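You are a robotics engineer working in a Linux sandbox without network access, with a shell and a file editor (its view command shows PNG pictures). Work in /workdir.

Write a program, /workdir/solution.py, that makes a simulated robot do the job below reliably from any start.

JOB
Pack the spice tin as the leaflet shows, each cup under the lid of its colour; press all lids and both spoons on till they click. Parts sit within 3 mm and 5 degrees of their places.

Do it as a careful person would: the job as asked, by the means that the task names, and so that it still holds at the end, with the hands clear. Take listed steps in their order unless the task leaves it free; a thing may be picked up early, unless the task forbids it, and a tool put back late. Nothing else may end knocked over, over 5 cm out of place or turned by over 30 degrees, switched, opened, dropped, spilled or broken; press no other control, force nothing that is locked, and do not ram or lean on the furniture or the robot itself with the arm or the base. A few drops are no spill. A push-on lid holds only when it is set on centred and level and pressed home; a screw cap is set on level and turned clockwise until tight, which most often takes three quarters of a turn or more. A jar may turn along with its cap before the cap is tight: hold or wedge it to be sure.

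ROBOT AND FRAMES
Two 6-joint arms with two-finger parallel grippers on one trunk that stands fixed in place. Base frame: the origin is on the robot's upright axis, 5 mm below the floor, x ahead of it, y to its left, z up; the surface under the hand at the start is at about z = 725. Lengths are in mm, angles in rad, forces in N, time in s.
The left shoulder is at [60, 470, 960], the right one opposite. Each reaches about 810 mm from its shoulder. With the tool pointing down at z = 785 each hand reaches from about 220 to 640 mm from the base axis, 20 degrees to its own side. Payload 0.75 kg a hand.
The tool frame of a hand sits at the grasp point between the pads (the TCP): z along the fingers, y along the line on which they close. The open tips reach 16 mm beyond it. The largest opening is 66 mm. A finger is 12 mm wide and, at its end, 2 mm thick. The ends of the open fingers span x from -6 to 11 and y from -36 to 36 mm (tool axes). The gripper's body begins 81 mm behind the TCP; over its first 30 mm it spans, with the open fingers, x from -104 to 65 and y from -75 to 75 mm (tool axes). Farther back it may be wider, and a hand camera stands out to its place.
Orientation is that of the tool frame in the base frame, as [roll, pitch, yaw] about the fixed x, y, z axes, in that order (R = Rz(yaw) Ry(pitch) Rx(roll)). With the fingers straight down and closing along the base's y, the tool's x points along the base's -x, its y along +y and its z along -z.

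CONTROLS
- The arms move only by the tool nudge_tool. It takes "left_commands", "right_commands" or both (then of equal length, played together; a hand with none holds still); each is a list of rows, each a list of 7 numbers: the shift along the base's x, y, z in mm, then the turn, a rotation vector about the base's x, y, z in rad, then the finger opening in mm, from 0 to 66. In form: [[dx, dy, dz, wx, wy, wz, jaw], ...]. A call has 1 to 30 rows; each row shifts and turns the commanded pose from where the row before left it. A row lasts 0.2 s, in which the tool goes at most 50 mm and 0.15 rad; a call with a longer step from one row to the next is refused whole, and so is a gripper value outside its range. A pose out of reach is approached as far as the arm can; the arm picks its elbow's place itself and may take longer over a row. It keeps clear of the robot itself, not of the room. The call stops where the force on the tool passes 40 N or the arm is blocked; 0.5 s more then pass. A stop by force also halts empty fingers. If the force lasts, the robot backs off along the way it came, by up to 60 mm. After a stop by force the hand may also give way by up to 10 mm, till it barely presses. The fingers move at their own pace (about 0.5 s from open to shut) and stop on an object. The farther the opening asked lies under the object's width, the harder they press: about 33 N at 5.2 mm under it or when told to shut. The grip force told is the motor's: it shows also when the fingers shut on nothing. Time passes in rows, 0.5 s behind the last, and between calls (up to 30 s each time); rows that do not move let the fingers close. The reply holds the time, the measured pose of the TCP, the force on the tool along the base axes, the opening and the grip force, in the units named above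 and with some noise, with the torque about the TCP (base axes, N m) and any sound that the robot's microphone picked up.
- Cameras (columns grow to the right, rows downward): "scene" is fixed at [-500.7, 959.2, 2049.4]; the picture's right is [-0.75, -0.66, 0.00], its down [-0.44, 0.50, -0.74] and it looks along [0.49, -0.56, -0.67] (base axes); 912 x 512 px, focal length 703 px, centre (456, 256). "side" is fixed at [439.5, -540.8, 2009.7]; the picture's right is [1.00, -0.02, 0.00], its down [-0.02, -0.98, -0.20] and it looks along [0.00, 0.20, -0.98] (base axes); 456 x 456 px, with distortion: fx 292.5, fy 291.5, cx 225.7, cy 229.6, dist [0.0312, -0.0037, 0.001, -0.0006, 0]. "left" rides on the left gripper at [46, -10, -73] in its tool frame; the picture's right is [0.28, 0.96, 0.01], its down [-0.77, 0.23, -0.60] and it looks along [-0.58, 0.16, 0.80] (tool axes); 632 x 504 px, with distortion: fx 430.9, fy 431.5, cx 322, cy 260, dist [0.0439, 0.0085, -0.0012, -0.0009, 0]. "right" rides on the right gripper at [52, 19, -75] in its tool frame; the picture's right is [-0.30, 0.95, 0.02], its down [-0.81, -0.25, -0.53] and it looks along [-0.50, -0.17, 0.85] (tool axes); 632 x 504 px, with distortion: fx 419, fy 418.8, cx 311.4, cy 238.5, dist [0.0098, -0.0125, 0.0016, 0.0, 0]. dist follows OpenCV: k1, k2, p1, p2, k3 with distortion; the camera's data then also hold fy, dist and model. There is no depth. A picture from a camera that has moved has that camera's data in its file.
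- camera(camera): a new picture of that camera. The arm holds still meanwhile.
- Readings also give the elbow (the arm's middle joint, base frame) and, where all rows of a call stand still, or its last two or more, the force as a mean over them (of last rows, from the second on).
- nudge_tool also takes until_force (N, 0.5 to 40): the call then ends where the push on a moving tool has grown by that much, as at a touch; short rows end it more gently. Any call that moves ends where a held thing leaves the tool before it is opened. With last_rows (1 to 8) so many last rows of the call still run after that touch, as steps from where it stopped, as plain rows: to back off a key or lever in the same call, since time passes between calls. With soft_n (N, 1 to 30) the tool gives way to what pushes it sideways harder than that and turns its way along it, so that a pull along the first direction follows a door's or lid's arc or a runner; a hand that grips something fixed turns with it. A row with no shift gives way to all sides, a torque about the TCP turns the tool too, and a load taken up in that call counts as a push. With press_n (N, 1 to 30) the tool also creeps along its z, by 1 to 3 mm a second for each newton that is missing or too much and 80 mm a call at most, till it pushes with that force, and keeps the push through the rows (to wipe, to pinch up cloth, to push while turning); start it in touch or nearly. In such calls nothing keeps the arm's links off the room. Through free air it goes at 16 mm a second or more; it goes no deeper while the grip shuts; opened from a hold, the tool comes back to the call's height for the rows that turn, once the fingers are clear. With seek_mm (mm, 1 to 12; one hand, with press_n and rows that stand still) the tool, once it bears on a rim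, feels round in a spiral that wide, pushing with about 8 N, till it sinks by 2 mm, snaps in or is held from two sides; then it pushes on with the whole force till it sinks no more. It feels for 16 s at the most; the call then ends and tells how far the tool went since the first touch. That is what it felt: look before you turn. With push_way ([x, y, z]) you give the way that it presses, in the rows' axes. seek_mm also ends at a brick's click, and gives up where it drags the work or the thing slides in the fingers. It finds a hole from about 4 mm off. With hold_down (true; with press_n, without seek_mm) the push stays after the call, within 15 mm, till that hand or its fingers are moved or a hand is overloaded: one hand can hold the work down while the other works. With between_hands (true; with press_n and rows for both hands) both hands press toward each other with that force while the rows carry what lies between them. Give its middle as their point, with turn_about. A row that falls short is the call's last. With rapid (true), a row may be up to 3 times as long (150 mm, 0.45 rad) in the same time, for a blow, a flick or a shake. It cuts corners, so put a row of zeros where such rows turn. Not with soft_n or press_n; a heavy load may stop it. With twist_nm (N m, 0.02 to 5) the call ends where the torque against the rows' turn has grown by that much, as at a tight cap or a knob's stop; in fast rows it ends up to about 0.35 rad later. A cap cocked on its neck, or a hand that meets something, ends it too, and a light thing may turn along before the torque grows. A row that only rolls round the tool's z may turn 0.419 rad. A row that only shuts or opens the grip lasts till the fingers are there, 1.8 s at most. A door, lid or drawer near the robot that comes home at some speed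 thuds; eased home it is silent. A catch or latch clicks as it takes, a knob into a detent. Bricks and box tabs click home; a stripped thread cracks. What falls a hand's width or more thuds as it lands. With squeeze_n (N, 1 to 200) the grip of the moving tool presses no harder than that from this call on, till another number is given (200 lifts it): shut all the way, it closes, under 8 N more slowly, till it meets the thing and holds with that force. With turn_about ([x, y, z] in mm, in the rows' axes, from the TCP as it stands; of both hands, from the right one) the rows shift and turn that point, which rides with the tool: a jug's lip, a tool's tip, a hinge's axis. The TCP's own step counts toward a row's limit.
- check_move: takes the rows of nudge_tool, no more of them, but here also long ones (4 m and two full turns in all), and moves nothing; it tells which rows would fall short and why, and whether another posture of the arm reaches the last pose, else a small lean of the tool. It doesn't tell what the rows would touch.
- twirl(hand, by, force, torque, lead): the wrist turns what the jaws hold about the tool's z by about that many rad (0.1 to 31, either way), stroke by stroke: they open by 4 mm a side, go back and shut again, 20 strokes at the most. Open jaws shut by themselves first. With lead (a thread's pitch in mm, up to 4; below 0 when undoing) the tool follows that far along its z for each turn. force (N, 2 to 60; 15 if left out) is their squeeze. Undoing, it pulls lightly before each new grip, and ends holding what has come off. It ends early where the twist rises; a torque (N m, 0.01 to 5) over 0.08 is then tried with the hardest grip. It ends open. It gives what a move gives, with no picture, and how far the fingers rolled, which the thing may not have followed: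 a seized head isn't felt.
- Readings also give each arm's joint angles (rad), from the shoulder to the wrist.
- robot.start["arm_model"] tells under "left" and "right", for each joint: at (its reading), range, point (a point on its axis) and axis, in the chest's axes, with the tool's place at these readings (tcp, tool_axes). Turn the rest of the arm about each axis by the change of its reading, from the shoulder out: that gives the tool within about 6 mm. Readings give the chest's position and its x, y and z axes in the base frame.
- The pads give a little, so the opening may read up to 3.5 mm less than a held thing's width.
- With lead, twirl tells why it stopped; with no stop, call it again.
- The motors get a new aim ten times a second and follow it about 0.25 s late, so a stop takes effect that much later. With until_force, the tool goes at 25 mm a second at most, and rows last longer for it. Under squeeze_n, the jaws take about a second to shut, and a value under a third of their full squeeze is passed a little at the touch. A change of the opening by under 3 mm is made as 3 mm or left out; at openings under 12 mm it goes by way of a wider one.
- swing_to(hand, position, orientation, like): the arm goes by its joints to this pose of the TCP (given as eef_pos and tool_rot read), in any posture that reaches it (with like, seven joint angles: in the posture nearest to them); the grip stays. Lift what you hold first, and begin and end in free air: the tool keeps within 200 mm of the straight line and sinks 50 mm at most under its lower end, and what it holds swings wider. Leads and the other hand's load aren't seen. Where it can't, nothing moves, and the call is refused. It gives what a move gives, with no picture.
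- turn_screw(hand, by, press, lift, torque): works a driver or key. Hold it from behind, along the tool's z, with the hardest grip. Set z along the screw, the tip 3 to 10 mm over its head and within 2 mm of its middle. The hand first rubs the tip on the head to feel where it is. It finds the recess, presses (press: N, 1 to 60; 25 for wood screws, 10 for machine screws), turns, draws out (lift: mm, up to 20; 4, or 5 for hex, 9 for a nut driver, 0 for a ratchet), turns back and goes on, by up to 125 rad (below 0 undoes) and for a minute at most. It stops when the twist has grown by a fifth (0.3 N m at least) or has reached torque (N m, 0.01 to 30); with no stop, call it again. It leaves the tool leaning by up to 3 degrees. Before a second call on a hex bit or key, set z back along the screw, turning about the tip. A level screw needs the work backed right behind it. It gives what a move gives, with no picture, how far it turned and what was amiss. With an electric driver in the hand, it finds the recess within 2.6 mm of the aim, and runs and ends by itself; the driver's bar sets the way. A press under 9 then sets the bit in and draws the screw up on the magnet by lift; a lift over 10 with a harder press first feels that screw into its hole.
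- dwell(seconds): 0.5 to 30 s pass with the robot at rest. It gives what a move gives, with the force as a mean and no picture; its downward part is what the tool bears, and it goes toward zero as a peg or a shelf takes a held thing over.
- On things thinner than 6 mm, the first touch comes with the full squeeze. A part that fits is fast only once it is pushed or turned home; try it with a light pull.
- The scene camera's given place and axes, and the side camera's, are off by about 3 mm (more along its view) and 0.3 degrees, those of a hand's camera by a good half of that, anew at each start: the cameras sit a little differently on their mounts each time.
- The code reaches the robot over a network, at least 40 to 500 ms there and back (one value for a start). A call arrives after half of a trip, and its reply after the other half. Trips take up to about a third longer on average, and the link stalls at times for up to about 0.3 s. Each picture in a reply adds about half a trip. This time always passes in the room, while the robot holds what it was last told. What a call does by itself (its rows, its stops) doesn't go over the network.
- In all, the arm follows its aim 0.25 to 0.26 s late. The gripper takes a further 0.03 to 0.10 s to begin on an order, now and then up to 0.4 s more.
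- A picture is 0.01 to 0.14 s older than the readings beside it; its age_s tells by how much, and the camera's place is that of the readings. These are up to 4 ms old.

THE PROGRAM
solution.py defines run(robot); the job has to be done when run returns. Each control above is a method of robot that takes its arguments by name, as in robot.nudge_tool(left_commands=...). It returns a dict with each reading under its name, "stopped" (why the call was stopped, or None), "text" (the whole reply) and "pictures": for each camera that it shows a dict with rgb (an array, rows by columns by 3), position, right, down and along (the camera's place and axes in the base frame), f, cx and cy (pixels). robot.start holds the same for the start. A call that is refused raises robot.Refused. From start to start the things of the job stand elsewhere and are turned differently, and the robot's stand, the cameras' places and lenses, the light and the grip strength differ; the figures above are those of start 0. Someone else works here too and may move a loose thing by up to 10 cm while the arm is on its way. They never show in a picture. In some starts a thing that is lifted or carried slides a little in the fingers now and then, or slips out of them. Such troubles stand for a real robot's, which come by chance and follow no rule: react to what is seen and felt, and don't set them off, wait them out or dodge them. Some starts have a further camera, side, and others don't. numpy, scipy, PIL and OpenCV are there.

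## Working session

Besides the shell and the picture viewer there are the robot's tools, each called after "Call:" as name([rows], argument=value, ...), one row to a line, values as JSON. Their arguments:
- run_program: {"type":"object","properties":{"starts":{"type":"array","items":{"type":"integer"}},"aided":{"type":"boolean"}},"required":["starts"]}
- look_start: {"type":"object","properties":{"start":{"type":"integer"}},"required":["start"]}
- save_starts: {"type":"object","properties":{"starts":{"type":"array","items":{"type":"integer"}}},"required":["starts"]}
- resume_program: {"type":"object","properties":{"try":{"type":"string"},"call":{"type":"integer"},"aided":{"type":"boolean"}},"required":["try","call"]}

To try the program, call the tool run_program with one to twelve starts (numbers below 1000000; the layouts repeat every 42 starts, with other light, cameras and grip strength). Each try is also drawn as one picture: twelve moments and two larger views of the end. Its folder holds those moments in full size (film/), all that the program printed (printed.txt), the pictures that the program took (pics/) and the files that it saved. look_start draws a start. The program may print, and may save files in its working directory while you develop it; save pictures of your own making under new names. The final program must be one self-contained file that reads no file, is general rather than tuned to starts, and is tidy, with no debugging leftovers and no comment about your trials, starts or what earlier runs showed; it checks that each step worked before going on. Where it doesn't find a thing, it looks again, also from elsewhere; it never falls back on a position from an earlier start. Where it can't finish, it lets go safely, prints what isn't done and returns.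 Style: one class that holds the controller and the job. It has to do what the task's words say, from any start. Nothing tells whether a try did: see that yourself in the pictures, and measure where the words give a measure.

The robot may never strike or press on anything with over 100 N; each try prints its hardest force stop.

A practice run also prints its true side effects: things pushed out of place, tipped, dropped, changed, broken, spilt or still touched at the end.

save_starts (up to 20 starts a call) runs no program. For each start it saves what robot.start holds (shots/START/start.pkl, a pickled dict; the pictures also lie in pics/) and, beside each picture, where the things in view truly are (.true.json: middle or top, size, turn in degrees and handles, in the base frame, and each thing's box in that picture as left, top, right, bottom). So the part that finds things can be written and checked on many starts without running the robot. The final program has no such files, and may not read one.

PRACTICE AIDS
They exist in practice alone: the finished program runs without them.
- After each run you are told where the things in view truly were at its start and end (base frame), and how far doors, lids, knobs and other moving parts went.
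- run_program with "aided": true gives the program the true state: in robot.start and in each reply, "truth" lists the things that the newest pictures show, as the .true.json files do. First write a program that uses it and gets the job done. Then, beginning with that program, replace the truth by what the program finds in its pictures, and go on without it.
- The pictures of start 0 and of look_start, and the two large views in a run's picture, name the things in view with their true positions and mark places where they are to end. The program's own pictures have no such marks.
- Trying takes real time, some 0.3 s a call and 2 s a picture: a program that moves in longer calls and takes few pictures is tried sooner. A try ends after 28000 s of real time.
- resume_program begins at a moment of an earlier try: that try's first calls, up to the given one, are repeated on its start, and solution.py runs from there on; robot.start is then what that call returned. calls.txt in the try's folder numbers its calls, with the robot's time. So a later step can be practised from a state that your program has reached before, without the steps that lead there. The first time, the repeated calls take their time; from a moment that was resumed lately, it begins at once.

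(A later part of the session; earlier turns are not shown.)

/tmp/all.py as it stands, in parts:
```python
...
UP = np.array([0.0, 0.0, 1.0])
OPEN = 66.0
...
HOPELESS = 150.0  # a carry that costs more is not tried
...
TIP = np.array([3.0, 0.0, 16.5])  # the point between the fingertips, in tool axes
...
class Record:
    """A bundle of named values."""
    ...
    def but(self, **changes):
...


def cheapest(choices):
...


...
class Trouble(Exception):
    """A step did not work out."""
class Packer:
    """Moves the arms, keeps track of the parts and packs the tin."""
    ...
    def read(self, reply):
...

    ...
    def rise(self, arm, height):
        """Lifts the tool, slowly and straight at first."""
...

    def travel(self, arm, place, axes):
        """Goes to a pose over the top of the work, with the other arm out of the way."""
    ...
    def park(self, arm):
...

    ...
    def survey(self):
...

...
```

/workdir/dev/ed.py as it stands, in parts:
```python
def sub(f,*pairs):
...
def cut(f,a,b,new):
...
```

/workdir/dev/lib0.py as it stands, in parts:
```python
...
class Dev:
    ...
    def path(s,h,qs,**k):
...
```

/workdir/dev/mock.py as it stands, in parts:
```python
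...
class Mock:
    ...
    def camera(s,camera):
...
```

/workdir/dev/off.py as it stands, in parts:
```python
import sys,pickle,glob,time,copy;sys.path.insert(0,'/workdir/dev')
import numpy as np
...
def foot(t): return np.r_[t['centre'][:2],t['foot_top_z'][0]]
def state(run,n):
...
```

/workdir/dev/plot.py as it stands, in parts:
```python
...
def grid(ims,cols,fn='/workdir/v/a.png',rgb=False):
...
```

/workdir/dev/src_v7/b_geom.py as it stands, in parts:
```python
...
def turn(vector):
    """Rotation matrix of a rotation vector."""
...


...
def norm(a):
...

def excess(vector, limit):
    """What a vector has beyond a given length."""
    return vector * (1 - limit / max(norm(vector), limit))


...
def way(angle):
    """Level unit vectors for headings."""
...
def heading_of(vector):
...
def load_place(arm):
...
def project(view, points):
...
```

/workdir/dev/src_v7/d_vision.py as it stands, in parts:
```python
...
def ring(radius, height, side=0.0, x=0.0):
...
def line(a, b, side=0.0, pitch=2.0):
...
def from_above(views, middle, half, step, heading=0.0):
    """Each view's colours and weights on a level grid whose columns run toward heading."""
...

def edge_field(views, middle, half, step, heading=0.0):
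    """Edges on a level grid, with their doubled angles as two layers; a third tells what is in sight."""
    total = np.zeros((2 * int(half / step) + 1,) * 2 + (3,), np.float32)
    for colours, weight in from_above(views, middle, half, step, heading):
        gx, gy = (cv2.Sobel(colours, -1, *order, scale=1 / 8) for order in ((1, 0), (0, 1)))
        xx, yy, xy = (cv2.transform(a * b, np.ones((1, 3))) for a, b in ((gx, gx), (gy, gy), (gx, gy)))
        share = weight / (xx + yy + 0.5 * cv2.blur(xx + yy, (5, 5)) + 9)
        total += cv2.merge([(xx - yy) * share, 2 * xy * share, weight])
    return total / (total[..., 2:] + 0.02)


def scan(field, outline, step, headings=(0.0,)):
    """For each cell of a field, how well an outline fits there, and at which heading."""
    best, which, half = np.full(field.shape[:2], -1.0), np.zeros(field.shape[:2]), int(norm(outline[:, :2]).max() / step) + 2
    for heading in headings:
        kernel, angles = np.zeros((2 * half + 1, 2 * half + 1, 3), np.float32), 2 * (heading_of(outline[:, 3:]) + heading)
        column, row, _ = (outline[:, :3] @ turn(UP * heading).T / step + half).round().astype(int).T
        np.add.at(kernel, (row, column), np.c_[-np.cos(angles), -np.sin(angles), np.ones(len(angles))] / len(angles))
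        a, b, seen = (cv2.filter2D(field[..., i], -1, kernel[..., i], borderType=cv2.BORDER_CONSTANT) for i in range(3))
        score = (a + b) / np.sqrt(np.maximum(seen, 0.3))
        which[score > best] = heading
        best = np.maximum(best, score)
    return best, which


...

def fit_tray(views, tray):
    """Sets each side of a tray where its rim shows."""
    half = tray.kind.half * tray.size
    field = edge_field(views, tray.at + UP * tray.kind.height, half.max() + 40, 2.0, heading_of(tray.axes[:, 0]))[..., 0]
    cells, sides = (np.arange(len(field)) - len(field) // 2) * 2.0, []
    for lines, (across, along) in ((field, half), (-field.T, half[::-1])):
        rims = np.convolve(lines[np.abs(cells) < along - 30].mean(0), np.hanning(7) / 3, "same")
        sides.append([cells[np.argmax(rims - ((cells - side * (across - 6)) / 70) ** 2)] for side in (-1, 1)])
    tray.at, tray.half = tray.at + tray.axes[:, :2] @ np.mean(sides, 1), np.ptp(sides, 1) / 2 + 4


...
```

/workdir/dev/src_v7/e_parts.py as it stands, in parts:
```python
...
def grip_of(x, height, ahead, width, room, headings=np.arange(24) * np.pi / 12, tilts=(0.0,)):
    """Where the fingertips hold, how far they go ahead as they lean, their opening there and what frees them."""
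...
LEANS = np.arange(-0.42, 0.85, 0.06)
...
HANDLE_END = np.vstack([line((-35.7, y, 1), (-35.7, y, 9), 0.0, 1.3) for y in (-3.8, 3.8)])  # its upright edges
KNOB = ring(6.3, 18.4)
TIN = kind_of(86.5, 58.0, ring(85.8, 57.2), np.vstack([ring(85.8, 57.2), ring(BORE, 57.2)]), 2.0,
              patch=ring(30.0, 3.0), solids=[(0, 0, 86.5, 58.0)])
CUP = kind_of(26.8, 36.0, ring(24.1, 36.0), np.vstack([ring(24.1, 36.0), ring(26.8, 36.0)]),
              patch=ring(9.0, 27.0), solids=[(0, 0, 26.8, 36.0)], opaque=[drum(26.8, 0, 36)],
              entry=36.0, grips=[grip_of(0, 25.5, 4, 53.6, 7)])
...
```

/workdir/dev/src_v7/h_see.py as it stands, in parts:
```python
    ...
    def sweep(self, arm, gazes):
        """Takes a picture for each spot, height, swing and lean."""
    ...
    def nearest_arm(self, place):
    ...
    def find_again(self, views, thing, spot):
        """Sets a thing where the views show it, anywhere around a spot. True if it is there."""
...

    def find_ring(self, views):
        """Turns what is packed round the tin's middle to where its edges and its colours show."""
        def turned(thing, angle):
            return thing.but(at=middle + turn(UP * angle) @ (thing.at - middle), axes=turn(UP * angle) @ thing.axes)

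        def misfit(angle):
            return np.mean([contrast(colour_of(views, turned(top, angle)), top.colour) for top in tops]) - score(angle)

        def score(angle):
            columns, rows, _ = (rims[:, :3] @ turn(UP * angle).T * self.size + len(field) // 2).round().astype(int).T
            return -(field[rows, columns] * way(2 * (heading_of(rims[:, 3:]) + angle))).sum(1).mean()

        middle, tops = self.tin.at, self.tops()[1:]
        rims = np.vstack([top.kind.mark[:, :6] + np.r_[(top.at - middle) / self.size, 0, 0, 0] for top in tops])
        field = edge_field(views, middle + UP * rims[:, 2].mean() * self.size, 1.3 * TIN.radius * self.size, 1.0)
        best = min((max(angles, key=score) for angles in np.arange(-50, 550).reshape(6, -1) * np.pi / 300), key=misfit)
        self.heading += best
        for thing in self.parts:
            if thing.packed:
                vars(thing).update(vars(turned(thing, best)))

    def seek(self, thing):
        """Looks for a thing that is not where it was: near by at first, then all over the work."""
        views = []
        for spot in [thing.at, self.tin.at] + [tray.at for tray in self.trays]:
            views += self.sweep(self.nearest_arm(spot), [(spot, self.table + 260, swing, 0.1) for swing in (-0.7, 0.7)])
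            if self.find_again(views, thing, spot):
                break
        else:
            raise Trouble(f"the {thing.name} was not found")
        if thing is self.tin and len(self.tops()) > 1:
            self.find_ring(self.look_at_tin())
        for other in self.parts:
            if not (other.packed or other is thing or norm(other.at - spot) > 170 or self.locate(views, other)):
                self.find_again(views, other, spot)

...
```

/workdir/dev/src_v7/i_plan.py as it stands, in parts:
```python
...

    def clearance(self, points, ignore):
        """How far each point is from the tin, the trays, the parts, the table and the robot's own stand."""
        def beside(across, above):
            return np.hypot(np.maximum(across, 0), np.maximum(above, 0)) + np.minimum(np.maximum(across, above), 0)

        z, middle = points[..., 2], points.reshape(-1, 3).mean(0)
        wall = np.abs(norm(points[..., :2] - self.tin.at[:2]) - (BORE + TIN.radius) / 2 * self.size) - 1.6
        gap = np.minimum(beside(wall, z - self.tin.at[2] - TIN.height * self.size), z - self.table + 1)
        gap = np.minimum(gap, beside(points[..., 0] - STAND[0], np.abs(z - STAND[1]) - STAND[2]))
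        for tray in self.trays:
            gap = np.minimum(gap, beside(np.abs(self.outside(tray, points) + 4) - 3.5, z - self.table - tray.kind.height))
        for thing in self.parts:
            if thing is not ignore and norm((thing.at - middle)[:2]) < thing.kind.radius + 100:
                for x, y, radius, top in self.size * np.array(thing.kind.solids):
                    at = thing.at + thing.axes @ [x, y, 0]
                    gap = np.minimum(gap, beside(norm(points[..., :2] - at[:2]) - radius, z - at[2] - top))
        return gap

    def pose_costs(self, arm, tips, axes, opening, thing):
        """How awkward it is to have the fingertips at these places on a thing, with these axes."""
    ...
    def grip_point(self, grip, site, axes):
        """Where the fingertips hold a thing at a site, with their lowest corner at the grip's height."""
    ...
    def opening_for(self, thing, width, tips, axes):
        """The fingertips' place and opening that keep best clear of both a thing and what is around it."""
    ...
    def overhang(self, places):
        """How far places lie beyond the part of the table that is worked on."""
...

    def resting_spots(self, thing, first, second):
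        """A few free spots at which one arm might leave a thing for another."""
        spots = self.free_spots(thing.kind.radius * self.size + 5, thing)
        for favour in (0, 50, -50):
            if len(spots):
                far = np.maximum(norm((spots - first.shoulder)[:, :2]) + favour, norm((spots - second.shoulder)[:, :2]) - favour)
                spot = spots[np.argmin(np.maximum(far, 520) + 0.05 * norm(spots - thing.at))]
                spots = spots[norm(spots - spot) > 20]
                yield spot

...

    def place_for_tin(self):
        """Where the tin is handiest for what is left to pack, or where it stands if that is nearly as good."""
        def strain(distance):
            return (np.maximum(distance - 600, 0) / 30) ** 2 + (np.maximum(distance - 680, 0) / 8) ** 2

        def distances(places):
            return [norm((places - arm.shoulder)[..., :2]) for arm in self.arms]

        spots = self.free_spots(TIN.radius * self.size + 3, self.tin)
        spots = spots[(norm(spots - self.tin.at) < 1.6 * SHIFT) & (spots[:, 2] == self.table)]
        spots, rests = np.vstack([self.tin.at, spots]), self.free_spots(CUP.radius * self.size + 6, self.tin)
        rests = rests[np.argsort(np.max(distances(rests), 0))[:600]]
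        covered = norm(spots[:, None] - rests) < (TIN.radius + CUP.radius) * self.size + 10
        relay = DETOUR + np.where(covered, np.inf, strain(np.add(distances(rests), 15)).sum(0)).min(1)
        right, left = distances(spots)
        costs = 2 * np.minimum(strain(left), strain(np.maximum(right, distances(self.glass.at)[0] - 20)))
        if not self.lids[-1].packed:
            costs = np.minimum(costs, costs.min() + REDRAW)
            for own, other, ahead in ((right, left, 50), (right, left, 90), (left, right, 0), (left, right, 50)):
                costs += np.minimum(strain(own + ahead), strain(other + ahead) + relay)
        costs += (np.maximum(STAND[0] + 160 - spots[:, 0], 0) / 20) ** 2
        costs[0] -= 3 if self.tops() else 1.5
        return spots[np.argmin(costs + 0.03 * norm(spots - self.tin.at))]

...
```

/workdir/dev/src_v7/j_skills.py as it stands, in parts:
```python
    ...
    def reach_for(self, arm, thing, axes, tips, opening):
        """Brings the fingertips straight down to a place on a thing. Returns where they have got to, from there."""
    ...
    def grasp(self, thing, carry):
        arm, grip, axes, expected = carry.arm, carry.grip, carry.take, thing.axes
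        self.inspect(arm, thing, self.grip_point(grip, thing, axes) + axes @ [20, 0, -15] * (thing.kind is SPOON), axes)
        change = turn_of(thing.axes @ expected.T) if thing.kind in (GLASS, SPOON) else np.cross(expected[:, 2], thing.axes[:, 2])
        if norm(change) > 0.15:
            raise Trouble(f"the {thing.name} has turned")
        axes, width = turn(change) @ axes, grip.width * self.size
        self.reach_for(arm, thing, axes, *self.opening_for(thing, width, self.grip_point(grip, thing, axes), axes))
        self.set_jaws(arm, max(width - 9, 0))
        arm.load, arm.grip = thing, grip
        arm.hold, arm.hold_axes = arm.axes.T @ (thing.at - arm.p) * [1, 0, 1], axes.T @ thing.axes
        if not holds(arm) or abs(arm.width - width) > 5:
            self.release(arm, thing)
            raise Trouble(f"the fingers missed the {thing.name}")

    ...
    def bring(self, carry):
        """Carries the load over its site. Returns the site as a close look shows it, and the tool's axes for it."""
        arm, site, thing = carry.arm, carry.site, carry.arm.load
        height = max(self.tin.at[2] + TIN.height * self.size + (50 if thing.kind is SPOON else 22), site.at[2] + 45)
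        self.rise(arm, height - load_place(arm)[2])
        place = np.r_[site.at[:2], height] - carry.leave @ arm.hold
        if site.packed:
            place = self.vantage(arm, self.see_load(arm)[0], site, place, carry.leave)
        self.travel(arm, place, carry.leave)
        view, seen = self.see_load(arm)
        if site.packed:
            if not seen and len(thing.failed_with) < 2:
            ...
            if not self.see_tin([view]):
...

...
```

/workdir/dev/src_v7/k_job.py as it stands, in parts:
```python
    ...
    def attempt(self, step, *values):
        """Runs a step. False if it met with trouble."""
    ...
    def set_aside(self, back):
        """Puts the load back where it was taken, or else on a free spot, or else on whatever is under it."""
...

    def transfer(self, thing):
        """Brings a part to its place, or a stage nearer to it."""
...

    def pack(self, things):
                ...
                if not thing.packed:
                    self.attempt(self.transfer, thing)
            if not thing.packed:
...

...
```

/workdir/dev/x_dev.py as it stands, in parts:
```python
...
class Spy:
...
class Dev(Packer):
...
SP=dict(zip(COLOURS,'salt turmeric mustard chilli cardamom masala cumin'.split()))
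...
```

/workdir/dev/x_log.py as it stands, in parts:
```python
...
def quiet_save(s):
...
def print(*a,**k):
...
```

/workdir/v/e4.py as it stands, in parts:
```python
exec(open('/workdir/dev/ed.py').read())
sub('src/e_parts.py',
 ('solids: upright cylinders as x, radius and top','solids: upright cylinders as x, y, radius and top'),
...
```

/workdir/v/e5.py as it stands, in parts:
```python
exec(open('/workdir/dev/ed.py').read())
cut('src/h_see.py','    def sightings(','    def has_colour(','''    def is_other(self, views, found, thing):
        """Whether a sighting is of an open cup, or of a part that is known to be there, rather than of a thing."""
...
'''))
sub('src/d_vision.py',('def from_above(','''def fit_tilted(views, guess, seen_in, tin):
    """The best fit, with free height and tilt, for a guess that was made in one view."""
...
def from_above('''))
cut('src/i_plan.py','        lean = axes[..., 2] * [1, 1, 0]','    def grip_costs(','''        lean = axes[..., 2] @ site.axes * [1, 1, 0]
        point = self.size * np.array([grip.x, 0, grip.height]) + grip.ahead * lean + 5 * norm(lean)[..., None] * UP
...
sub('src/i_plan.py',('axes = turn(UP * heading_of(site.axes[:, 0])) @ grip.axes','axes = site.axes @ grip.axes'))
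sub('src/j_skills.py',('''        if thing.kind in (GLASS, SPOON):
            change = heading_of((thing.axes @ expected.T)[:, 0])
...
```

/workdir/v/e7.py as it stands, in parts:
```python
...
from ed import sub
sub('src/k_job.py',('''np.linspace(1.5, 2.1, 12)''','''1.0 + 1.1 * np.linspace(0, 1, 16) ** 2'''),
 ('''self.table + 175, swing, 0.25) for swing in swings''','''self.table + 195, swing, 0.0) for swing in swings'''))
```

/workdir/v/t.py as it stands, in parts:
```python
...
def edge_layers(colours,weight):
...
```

```bash
cd /workdir && cat > v/e8.py <<'EOF'
import sys; sys.path.insert(0,'/workdir/dev')
from ed import sub,cut
cut('src/d_vision.py','def edge_field(','def scan(','''def edge_layers(colours, weight):
    """The edges in a picture, with their doubled angles as two layers; a third tells what is in sight."""
    gx, gy = (cv2.Sobel(colours, -1, *order, scale=1 / 8) for order in ((1, 0), (0, 1)))
    xx, yy, xy = (cv2.transform(a * b, np.ones((1, 3))) for a, b in ((gx, gx), (gy, gy), (gx, gy)))
    share = weight / (xx + yy + 0.5 * cv2.blur(xx + yy, (5, 5)) + 9)
    return cv2.merge([(xx - yy) * share, 2 * xy * share, weight])


def edge_field(views, middle, half, step, heading=0.0):
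    """The edge layers of all views on a level grid."""
    total = np.zeros((2 * int(half / step) + 1,) * 2 + (3,), np.float32)
    for colours, weight in from_above(views, middle, half, step, heading):
        total += edge_layers(colours, weight)
    return total / (total[..., 2:] + 0.02)


''')
sub('src/d_vision.py',('def fit_tray(','''def drum_scores(views, blur, outline, middles, axes):
    """How well cylinders with these middles and axes lie on edges. The outline's x and z face each view's camera."""
    total = 0
    for view in views:
        ends = axes * np.sign((axes * (view.C - middles)).sum(1))[:, None]
        sides = unit(np.cross(ends, view.C - middles))
        frames = np.stack([np.cross(sides, ends), sides, ends], 1)
        points = middles[:, None] + outline[:, :3] @ frames
        pixels = project(view, points)
        edges = cv2.remap(view.edges[blur], pixels.astype(np.float32), None, cv2.INTER_LINEAR)
        along = way(2 * heading_of(project(view, points + outline[:, 3:6] @ frames) - pixels))
        total += np.mean([-(edges * along).sum(2), edges[..., 2]], 2) / len(views)
    return total[0] / np.sqrt(np.maximum(total[1], 0.3))


def find_drums(views, outline, spots):
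    """The score, middle and axis of the likeliest cylinders near these spots, at any tilt."""
    for view in views:
        edges = edge_layers(view.rgb, view.clear.astype(np.float32))
        view.edges = {blur: cv2.GaussianBlur(edges, (0, 0), blur) for blur in (1, 2, 3)}
    rises, random = np.linspace(0, 1, 60), np.random.default_rng(0)
    ways = rises[:, None] * UP + np.sqrt(1 - rises[:, None] ** 2) * way(2.4 * np.arange(60))
    rough = np.array([drum_scores(views, 3, outline[::2], spots, axis) for axis in ways])
    for _ in range(12):
        which, where = np.unravel_index(rough.argmax(), rough.shape)
        middle, axis = spots[where], ways[which]
        rough[:, norm(spots - middle) < 12] = -1
        for spread, blur in ((4, 3), (3, 2), (2, 2), (1.5, 1), (0.8, 1), (0.4, 1)):
            shifts, tilts = spread * random.normal(size=(2, 400, 3)) * np.linspace(0, 1.5, 400)[:, None]
            middles, axes = middle + shifts, unit(axis + tilts / 25)
            scores = drum_scores(views, blur, outline, middles, axes)
            middle, axis = middles[scores.argmax()], axes[scores.argmax()]
        yield Record(score=scores.max(), middle=middle, axis=axis)


def fit_tray('''))
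sub('src/b_geom.py',('def excess(','''def unit(a):
    return a / norm(a)[..., None]


def excess('''))
sub('src/e_parts.py',('KNOB = ring(6.3, 18.4)\n','''KNOB = ring(6.3, 18.4)
RIM = ring(26.8, 18.0)[::2]
DRUM = np.vstack([RIM, RIM[RIM[:, 0] > 0] - 36 * np.eye(7)[2]] + [line((0, y, -18), (0, y, 18), 0, 3) for y in (-26.8, 26.8)])
'''),('POSES = ','''ACROSS = grip_of(0, 18, 8, 53.6, 10)  # over the middle of a tipped cup
POSES = '''))
sub('src/i_plan.py',('def clearance(self, points, ignore):','def clearance(self, points, ignore, spread=100):'),
('thing.kind.radius + 100:','thing.kind.radius + spread:'),
('def resting_spots(self, thing, first, second):','def resting_spots(self, thing, first, second, room=5):'),
('thing.kind.radius * self.size + 5, thing)','thing.kind.radius * self.size + room, thing)'),
('    def place_for_tin(self):','''    def rightings(self, cup):
        """Carries that swing the mouth of a tipped cup upward on its way to a free spot."""
        mouth, shifts = cup.axes[:, 2], np.arange(-12, 13, 2)[:, None]
        for arm, sense, room in product(self.arms, (1, -1), (5, 15, 30)):
            takes = turn(UP * heading_of(sense * mouth)) @ ACROSS.axes[0]
            tips = cup.at + ACROSS.height * self.size * mouth + ACROSS.ahead * takes[..., 2] + shifts[..., None] * takes[..., 1]
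            taking = self.pose_costs(arm, tips, np.array([takes] * len(shifts)), OPEN, cup) + (shifts / 6) ** 2
            tilts = np.arccos(mouth[2]) - sense * (LEANS - LEANS[:, None, None])
            for spot in self.resting_spots(cup, arm, arm, room):
                leaving = self.pose_costs(arm, spot + ACROSS.height * UP, ACROSS.axes, OPEN, cup)
                total = taking.min(0)[:, None, None] + leaving + 12 * tilts ** 2 - room / 10
                take, *leave = np.unravel_index(total.argmin(), total.shape)
                site = Record(at=spot, axes=ACROSS.axes[*leave] @ takes[take].T @ cup.axes, packed=False)
                yield Record(cost=total.min(), arm=arm, site=site, grip=ACROSS, take=takes[take], leave=ACROSS.axes[*leave],
                             tips=tips[taking[:, take].argmin(), take])

    def place_for_tin(self):'''))
sub('src/h_see.py',('    def find_ring(self, views):','''    def find_tipped(self, views, cup, spot, half):
        """Sets a cup where the views show one that has tipped over, within half of a spot. True if there is one."""
        def is_free(middles):
            return (np.abs(self.clearance(middles, cup, half + 40) - 26) < 13) & (self.overhang(middles) < 40)

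        spots = np.r_[spot[:2], self.table] + np.mgrid[-half:half:5, -half:half:5, 30:70:16].reshape(3, -1).T
        spots = spots[is_free(spots) & (norm((spots - spot)[:, :2]) < half)]
        drums = [drum for drum in find_drums(views, DRUM * self.size, np.vstack([spot, spots]))
                 if drum.score > 0.3 and is_free(drum.middle[None])[0]]
        if drums:
            drum = max(drums, key=lambda drum: drum.score)
            mouth = drum.axis * np.sign(drum.axis[2])
            cup.at = drum.middle - mouth * CUP.height / 2 * self.size
            cup.axes = turn(UP * heading_of(mouth)) @ turn([0, np.arccos(mouth[2]), 0])
        return bool(drums)

    def find_ring(self, views):'''),
('''            if self.find_again(views, thing, spot):
                break''','''            if self.find_again(views, thing, spot) or (thing.kind is CUP and self.find_tipped(views[-2:], thing, spot, 220)):
                break'''))
sub('src/j_skills.py',('''        axes, width = turn(change) @ axes, grip.width * self.size
        self.reach_for(arm, thing, axes, *self.opening_for(thing, width, self.grip_point(grip, thing, axes), axes))
''','''        axes, width = turn(change) @ axes, grip.width * self.size
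        self.take(arm, thing, grip, axes, *self.opening_for(thing, width, self.grip_point(grip, thing, axes), axes))

    def take(self, arm, thing, grip, axes, tips, opening):
        width = grip.width * self.size
        self.reach_for(arm, thing, axes, tips, opening)
'''),
('''        self.rise(arm, height - load_place(arm)[2])
''','''        if arm.grip is ACROSS:
            height, site = height + CUP.radius, site.but(at=site.at + UP * CUP.radius * self.size * norm(site.axes[:2, 2]))
        self.rise(arm, height - load_place(arm)[2])
'''))
sub('src/k_job.py',('    def transfer(self, thing):','''    def stand_up(self, cup):
        """Takes a tipped cup across its middle and sets it down so steeply that it settles on its foot."""
        views = self.sweep(self.nearest_arm(cup.at), [(cup.at, self.table + 170, swing, 0.3) for swing in (-1.4, 0, 1.4)])
        if self.find_tipped(views, cup, cup.at, 50):
            carry = cheapest([Record(cost=np.inf), *self.rightings(cup)])
            if carry.cost > HOPELESS:
                raise Trouble(f"the {cup.name} has tipped over and cannot be reached")
            self.travel(carry.arm, carry.tips + 70 * UP - carry.take @ TIP, carry.take)
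            self.take(carry.arm, cup, ACROSS, carry.take, carry.tips, OPEN)
            self.set_aside(carry)
        self.seek(cup)

    def transfer(self, thing):'''),
('''                    self.attempt(self.transfer, thing)''','''                    self.attempt(self.stand_up if thing.kind is CUP and thing.axes[2, 2] < 0.8 else self.transfer, thing)'''))
EOF
python v/e8.py && cat > v/t2.py <<'EOF'
exec(open('/workdir/dev/off.py').read())
r='058_start197'
for ns in ((192,194),(202,204),(197,199),(207,209)):
    P=state(r,209);V=[view(r,n) for n in ns];c=P.cups[2];spot={192:c.at,202:P.trays[0].at,197:P.tin.at,207:P.trays[1].at}[ns[0]]
    _f=find_drums
    def find_drums(*a):
        L=sorted(_f(*a),key=lambda d:-d.score);print(len(a[2]),[(round(d.score,2),d.middle.round(),round(P.clearance(d.middle[None],c)[0])) for d in L[:4]]);return L
    t0=time.time();ok=P.find_tipped(V,c,spot,220);print(ns,ok,time.time()-t0,c.at,c.axes[:,2]);find_drums=_f
    if ok:
        t0=time.time();k=cheapest(P.rightings(c));print(time.time()-t0,k.cost,k.arm.hand,k.site.at,k.site.axes[:,2],k.take[:,2],k.leave[:,2],k.tips)
EOF
python v/t2.py 2>&1 | sed 's/np.float64//g; s/array//g'
```

```text
8264 [((0.4), ([ 424., -179.,  747.]), 22), ((0.33), ([ 423., -183.,  755.]), 24), ((0.29), ([419.,  51., 764.]), 13), ((0.29), ([411.,  38., 774.]), 30)]
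(192, 194) True 6.765025854110718 [ 415.76 -166.15  738.41] [ 0.47 -0.72  0.51]
1.3841075897216797 2.0736910775815254 right [ 525.   -150.    719.82] [0.14 0.14 0.98] [-0.19  0.3  -0.94] [ 0.33  0.33 -0.89] [ 430.95 -171.17  739.92]
8469 [((0.42), ([ 424., -179.,  748.]), 22), ((0.42), ([ 424., -179.,  748.]), 22), ((0.28), ([ 640., -134.,  744.]), 29), ((0.25), ([355., -92., 741.]), 17)]
(202, 204) True 6.361847400665283 [ 416.05 -166.58  738.42] [ 0.46 -0.72  0.53]
1.3243162631988525 1.8822554801738667 right [ 525.   -150.    719.82] [0.25 0.25 0.94] [-0.1   0.15 -0.98] [ 0.33  0.33 -0.89] [ 430.16 -173.74  739.89]
8173 [((0.33), ([417.,  82., 726.]), -20), ((0.3), ([426.,  87., 766.]), 11), ((0.3), ([472., -66., 750.]), 20), ((0.27), ([376., 122., 780.]), 24)]
(197, 199) False 6.21252703666687 [ 389.41 -113.79  715.82] [0. 0. 1.]
8798 [((0.39), ([524., 516., 738.]), 1), ((0.3), ([514., 501., 757.]), 26), ((0.28), ([507., 438., 738.]), 2), ((0.28), ([511., 502., 759.]), 28)]
(207, 209) True 6.522466659545898 [523.58 508.5  744.25] [-0.56 -0.42  0.71]
1.4954113960266113 -1.1965450677502405 left [555.   145.   715.82] [ 0.   -0.12  0.99] [ 0.19  0.14 -0.97] [-0.   -0.41 -0.91] [515.11 502.14 749.09]
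```

```bash
cd /workdir && cat > v/e9.py <<'EOF'
import sys; sys.path.insert(0,'/workdir/dev')
from ed import sub,cut
sub('src/j_skills.py',('site.at + UP * CUP.radius * self.size * norm(site.axes[:2, 2]))','site.at - UP * self.size * (CUP.opaque[0] @ site.axes[2]).min())'))
EOF
python v/e9.py; cat > dev/x_tip.py <<'EOF'
def tcup(P,c):
    t=P.robot.T.get(SP[c.name.split()[0]]+' cup');return (np.array(t['centre']),t['tilt']) if t else None
def lay(P,c,h):
    arm=P.nearest_arm(c.at);P.seek(c)
    c.at=c.at+UP*36*P.size;best=[]
    for k in range(3):
        c.axes=turn(UP*(h+k*.7))@turn([0,3.14,0]);best.append(cheapest(P.rightings(c)).but(ax=c.axes))
    k=cheapest(best);c.axes=k.ax
    P.travel(k.arm,k.tips+70*UP-k.take@TIP,k.take);P.take(k.arm,c,ACROSS,k.take,k.tips,OPEN);P.set_aside(k)
    return -k.site.axes[:,2]
def run(robot):
    P=Dev(Spy(robot));P.survey();rnd=np.random.default_rng(int(P.size*1e4));L=[]
    for i in rnd.permutation(7)[:4]:
        c=P.cups[i]
        try:
            m=lay(P,c,rnd.uniform(0,6.3));c.at=np.r_[c.at[:2]+rnd.normal(size=2)*20,P.table];c.axes=np.eye(3);P.quiet_save();n=P.robot.n
            e=dict(i=i,n=n,mouth=m);L.append(e)
            P.seek(c);e['true']=tcup(P,c);e['n2']=P.robot.n
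            print(n,c.name,'laid',m,tcup(P,c),'seen',c.at+18*c.axes[:,2],c.axes[:,2])
            for _ in range(3):
                if c.axes[2,2]<.8: P.attempt(P.stand_up,c);print('  ',P.robot.n,'up',tcup(P,c),c.at,c.axes[:,2])
        except Trouble as t:
            print('X',t);break
        finally: pickle.dump(L,open('tips.pkl','wb'))
    for a in P.arms: P.park(a)
EOF
python dev/build.py x_dev.py x_log.py x_tip.py && echo ok
```

```text
ok
```

Call:
run_program(starts=[197,194,191], aided=true)

```text
start 197: the program ran to its end; ended at 306 s after 125 calls; force stops 0; side effects: none; picture: runs/059_start197/film.png
truly, at the start (base frame, mm): round spice tin middle [457.0, 65.0, 743.0], turned -93.0 degrees; salt cup middle [487.0, -129.0, 736.0], turned -172.0 degrees; turmeric cup middle [544.0, -184.0, 736.0], turned 54.0 degrees; mustard cup middle [459.0, -280.0, 736.0], turned -48.0 degrees; chilli cup middle [374.0, -228.0, 736.0], turned 52.0 degrees; cardamom cup middle [389.0, -144.0, 736.0], turned -45.0 degrees; masala cup middle [463.0, -211.0, 736.0], turned 58.0 degrees; cumin cup middle [533.0, -259.0, 736.0], turned -67.0 degrees; white cup lid middle [448.0, 427.0, 728.0], turned 166.0 degrees; yellow cup lid middle [411.0, 559.0, 728.0], turned -6.0 degrees; black cup lid middle [402.0, 493.0, 728.0], turned 163.0 degrees; red cup lid middle [515.0, 440.0, 728.0], turned 160.0 degrees; green cup lid middle [462.0, 504.0, 728.0], turned -45.0 degrees; orange cup lid middle [482.0, 573.0, 728.0], turned 157.0 degrees; brown cup lid middle [531.0, 518.0, 728.0], turned 19.0 degrees; glass tin lid middle [517.0, 295.0, 736.0], turned 170.0 degrees
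truly, at the end (base frame, mm): round spice tin middle [457.0, 65.0, 743.0], turned -93.0 degrees; salt cup middle [469.0, -91.0, 740.0], turned 132.0 degrees; turmeric cup middle [544.0, -184.0, 736.0], turned 54.0 degrees; mustard cup middle [463.0, -278.0, 736.0], turned -49.0 degrees; chilli cup middle [374.0, -228.0, 736.0], turned 52.0 degrees; cardamom cup middle [390.0, -144.0, 736.0], turned -45.0 degrees; masala cup middle [463.0, -211.0, 736.0], turned 58.0 degrees; cumin cup middle [569.0, 9.0, 732.0], turned -13.0 degrees; white cup lid middle [448.0, 427.0, 728.0], turned 166.0 degrees; yellow cup lid middle [411.0, 559.0, 728.0], turned -6.0 degrees; black cup lid middle [402.0, 493.0, 728.0], turned 163.0 degrees; red cup lid middle [515.0, 440.0, 728.0], turned 160.0 degrees; green cup lid middle [462.0, 504.0, 728.0], turned -45.0 degrees; orange cup lid middle [482.0, 573.0, 728.0], turned 157.0 degrees; brown cup lid middle [531.0, 518.0, 728.0], turned 19.0 degrees; glass tin lid middle [517.0, 295.0, 736.0], turned 170.0 degrees
66 survey size 0.986 [458.1  67.6 716. ] [669, 566]
  seek 66 70 brown cup [ 0.6 -0.2 -0.9] tilt 0.00
  seek 86 90 brown cup [-22.6  62.3  -0.1] tilt 0.00
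86 brown cup laid [-0.5 -0.5  0.7] (array([569.,   9., 732.]), 0) seen [571.6  11.7 733.9] [0. 0. 1.]
  seek 90 94 white cup [ 0.  -0.1  0.7] tilt 0.00
  seek 110 114 white cup [-2.2 21.   7.6] tilt 0.19
110 white cup laid [-0.  -0.9  0.5] (array([469., -91., 740.]), 11) seen [472.1 -89.1 741.2] [-0.  -0.2  1. ]
  seek 114 118 black cup [ 0.8 -0.1 -1.2] tilt 0.00
X the fingers did not get down to the black cup

start 194: the program ran to its end; ended at 315 s after 130 calls; force stops 0; side effects: none; picture: runs/059_start194/film.png
truly, at the start (base frame, mm): round spice tin middle [468.0, -157.0, 760.0], turned -93.0 degrees; salt cup middle [412.0, -449.0, 752.0], turned 29.0 degrees; turmeric cup middle [348.0, -335.0, 752.0], turned 73.0 degrees; mustard cup middle [424.0, -305.0, 752.0], turned 22.0 degrees; chilli cup middle [405.0, -376.0, 752.0], turned -155.0 degrees; cardamom cup middle [330.0, -405.0, 752.0], turned -132.0 degrees; masala cup middle [482.0, -447.0, 752.0], turned -42.0 degrees; cumin cup middle [479.0, -370.0, 752.0], turned -24.0 degrees; white cup lid middle [625.0, 350.0, 743.0], turned -33.0 degrees; yellow cup lid middle [503.0, 238.0, 743.0], turned -9.0 degrees; black cup lid middle [555.0, 374.0, 743.0], turned -91.0 degrees; red cup lid middle [571.0, 292.0, 743.0], turned -107.0 degrees; green cup lid middle [586.0, 216.0, 743.0], turned 158.0 degrees; orange cup lid middle [653.0, 273.0, 743.0], turned -31.0 degrees; brown cup lid middle [505.0, 316.0, 743.0], turned 81.0 degrees; glass tin lid middle [528.0, 60.0, 752.0], turned 120.0 degrees
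truly, at the end (base frame, mm): round spice tin middle [469.0, -157.0, 760.0], turned -93.0 degrees; salt cup middle [412.0, -449.0, 752.0], turned 29.0 degrees; turmeric cup middle [348.0, -334.0, 752.0], turned 73.0 degrees; mustard cup middle [426.0, -303.0, 752.0], turned 22.0 degrees; chilli cup middle [406.0, -376.0, 752.0], turned -155.0 degrees; cardamom cup middle [330.0, -405.0, 752.0], turned -132.0 degrees; masala cup middle [482.0, -447.0, 752.0], turned -42.0 degrees; cumin cup middle [326.0, -194.0, 748.0], turned -176.0 degrees; white cup lid middle [625.0, 350.0, 743.0], turned -33.0 degrees; yellow cup lid middle [503.0, 238.0, 743.0], turned -9.0 degrees; black cup lid middle [555.0, 374.0, 743.0], turned -91.0 degrees; red cup lid middle [571.0, 292.0, 743.0], turned -107.0 degrees; green cup lid middle [586.0, 216.0, 743.0], turned 158.0 degrees; orange cup lid middle [653.0, 273.0, 743.0], turned -31.0 degrees; brown cup lid middle [505.0, 316.0, 743.0], turned 81.0 degrees; glass tin lid middle [528.0, 60.0, 752.0], turned 120.0 degrees
66 survey size 1.078 [ 463.  -156.2  727. ] [510, 744]
  seek 66 70 brown cup [-0.2  0.1 -0. ] tilt 0.00
  seek 87 91 brown cup [20.9  4.2 23.2] tilt 1.00
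87 brown cup laid [-0.9  0.   0.5] (array([375., -73., 762.]), 57) seen [371.3 -72.1 760. ] [-0.8  0.   0.5]
  seek 113 117 brown cup [-6.8 -1.4 -4.3] tilt 0.00
   117 up (array([ 326., -194.,  748.]), 0) [ 321.3 -192.9  727.3] [0. 0. 1.]
  seek 117 121 black cup [ 0.   0.1 -0.4] tilt 0.00
X the fingers did not get down to the black cup

start 191: the program ran to its end; ended at 401 s after 167 calls; force stops 0; side effects: none; picture: runs/059_start191/film.png
truly, at the start (base frame, mm): round spice tin middle [551.0, -38.0, 754.0], turned -115.0 degrees; salt cup middle [557.0, -320.0, 747.0], turned 60.0 degrees; turmeric cup middle [414.0, -298.0, 747.0], turned -161.0 degrees; mustard cup middle [577.0, -244.0, 747.0], turned 125.0 degrees; chilli cup middle [508.0, -268.0, 747.0], turned 131.0 degrees; cardamom cup middle [496.0, -184.0, 747.0], turned 64.0 degrees; masala cup middle [490.0, -351.0, 747.0], turned 47.0 degrees; cumin cup middle [448.0, -229.0, 747.0], turned 114.0 degrees; white cup lid middle [503.0, 351.0, 739.0], turned -61.0 degrees; yellow cup lid middle [546.0, 400.0, 739.0], turned -54.0 degrees; black cup lid middle [470.0, 406.0, 739.0], turned -116.0 degrees; red cup lid middle [585.0, 333.0, 739.0], turned 138.0 degrees; green cup lid middle [500.0, 465.0, 739.0], turned 79.0 degrees; orange cup lid middle [579.0, 465.0, 739.0], turned 76.0 degrees; brown cup lid middle [611.0, 394.0, 739.0], turned 125.0 degrees; glass tin lid middle [568.0, 199.0, 747.0], turned 145.0 degrees
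truly, at the end (base frame, mm): round spice tin middle [551.0, -38.0, 754.0], turned -115.0 degrees; salt cup middle [551.0, -319.0, 747.0], turned 58.0 degrees; turmeric cup middle [484.0, -300.0, 747.0], turned 61.0 degrees; mustard cup middle [575.0, -244.0, 747.0], turned 122.0 degrees; chilli cup middle [468.0, 54.0, 743.0], turned -179.0 degrees; cardamom cup middle [438.0, -20.0, 743.0], turned 98.0 degrees; masala cup middle [483.0, -351.0, 747.0], turned 42.0 degrees; cumin cup middle [425.0, -219.0, 747.0], turned 147.0 degrees; white cup lid middle [503.0, 351.0, 739.0], turned -61.0 degrees; yellow cup lid middle [546.0, 400.0, 739.0], turned -54.0 degrees; black cup lid middle [470.0, 406.0, 739.0], turned -116.0 degrees; red cup lid middle [585.0, 333.0, 739.0], turned 138.0 degrees; green cup lid middle [500.0, 465.0, 739.0], turned 79.0 degrees; orange cup lid middle [579.0, 465.0, 739.0], turned 76.0 degrees; brown cup lid middle [611.0, 394.0, 739.0], turned 125.0 degrees; glass tin lid middle [568.0, 199.0, 747.0], turned 145.0 degrees
66 survey size 0.952 [546.9 -31.6 725.1] [655, 699]
  seek 66 70 red cup [ 0.6 -0.2 -0. ] tilt 0.00
  seek 86 91 red cup [28.5 46.   0.3] tilt 0.00
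86 red cup laid [-0.7 -0.4  0.5] (array([468.,  54., 743.]), 0) seen [461.9  59.5 743.3] [0. 0. 1.]
  seek 91 96 green cup [-0.2  0.  -0.3] tilt 0.00
  seek 113 117 green cup [33.7 45.1  0.9] tilt 0.00
113 green cup laid [-0.  -0.9  0.5] (array([438., -20., 743.]), 0) seen [434.2 -15.9 743.9] [0. 0. 1.]
  seek 117 121 brown cup [ 1.9  8.4 -0.3] tilt 0.00
  seek 137 141 brown cup [-34.9  15.6   2.9] tilt 0.00
137 brown cup laid [ 0.8 -0.2  0.5] (array([ 429., -218.,  747.]), 0) seen [ 428.1 -214.4  745.9] [0. 0. 1.]
  seek 141 145 yellow cup [ 0.  -0.2  0.5] tilt 0.00
  seek 162 166 yellow cup [ 31.7 -19.2   2.7] tilt 0.00
162 yellow cup laid [-0.7  0.4  0.5] (array([ 484., -300.,  747.]), 0) seen [ 485.3 -295.5  745.7] [0. 0. 1.]
```

```bash
cd /workdir && cat > v/e9.py <<'EOF'
import sys; sys.path.insert(0,'/workdir/dev')
from ed import sub,cut
sub('src/i_plan.py',('+ (shifts / 6) ** 2','+ 0.3 * shifts ** 2'))
sub('dev/x_tip.py',('''    for k in range(3):
''','''    def pc(arm,tips,axes,*a):
        lean=np.arccos(-np.clip(axes[...,2,2],-1,1));return Packer.pose_costs(P,arm,tips,axes,*a)-295*np.maximum(lean-.5,0)**2
    P.pose_costs=pc
    for k in range(5):
'''),('k=cheapest(best);','del P.pose_costs;k=cheapest(best);'),("print('X',t);break","print('X',t);c.axes=np.eye(3);c.at[2]=P.table+4"))
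EOF
python v/e9.py;python dev/build.py x_dev.py x_log.py x_tip.py && echo ok
```

```text
ok
```

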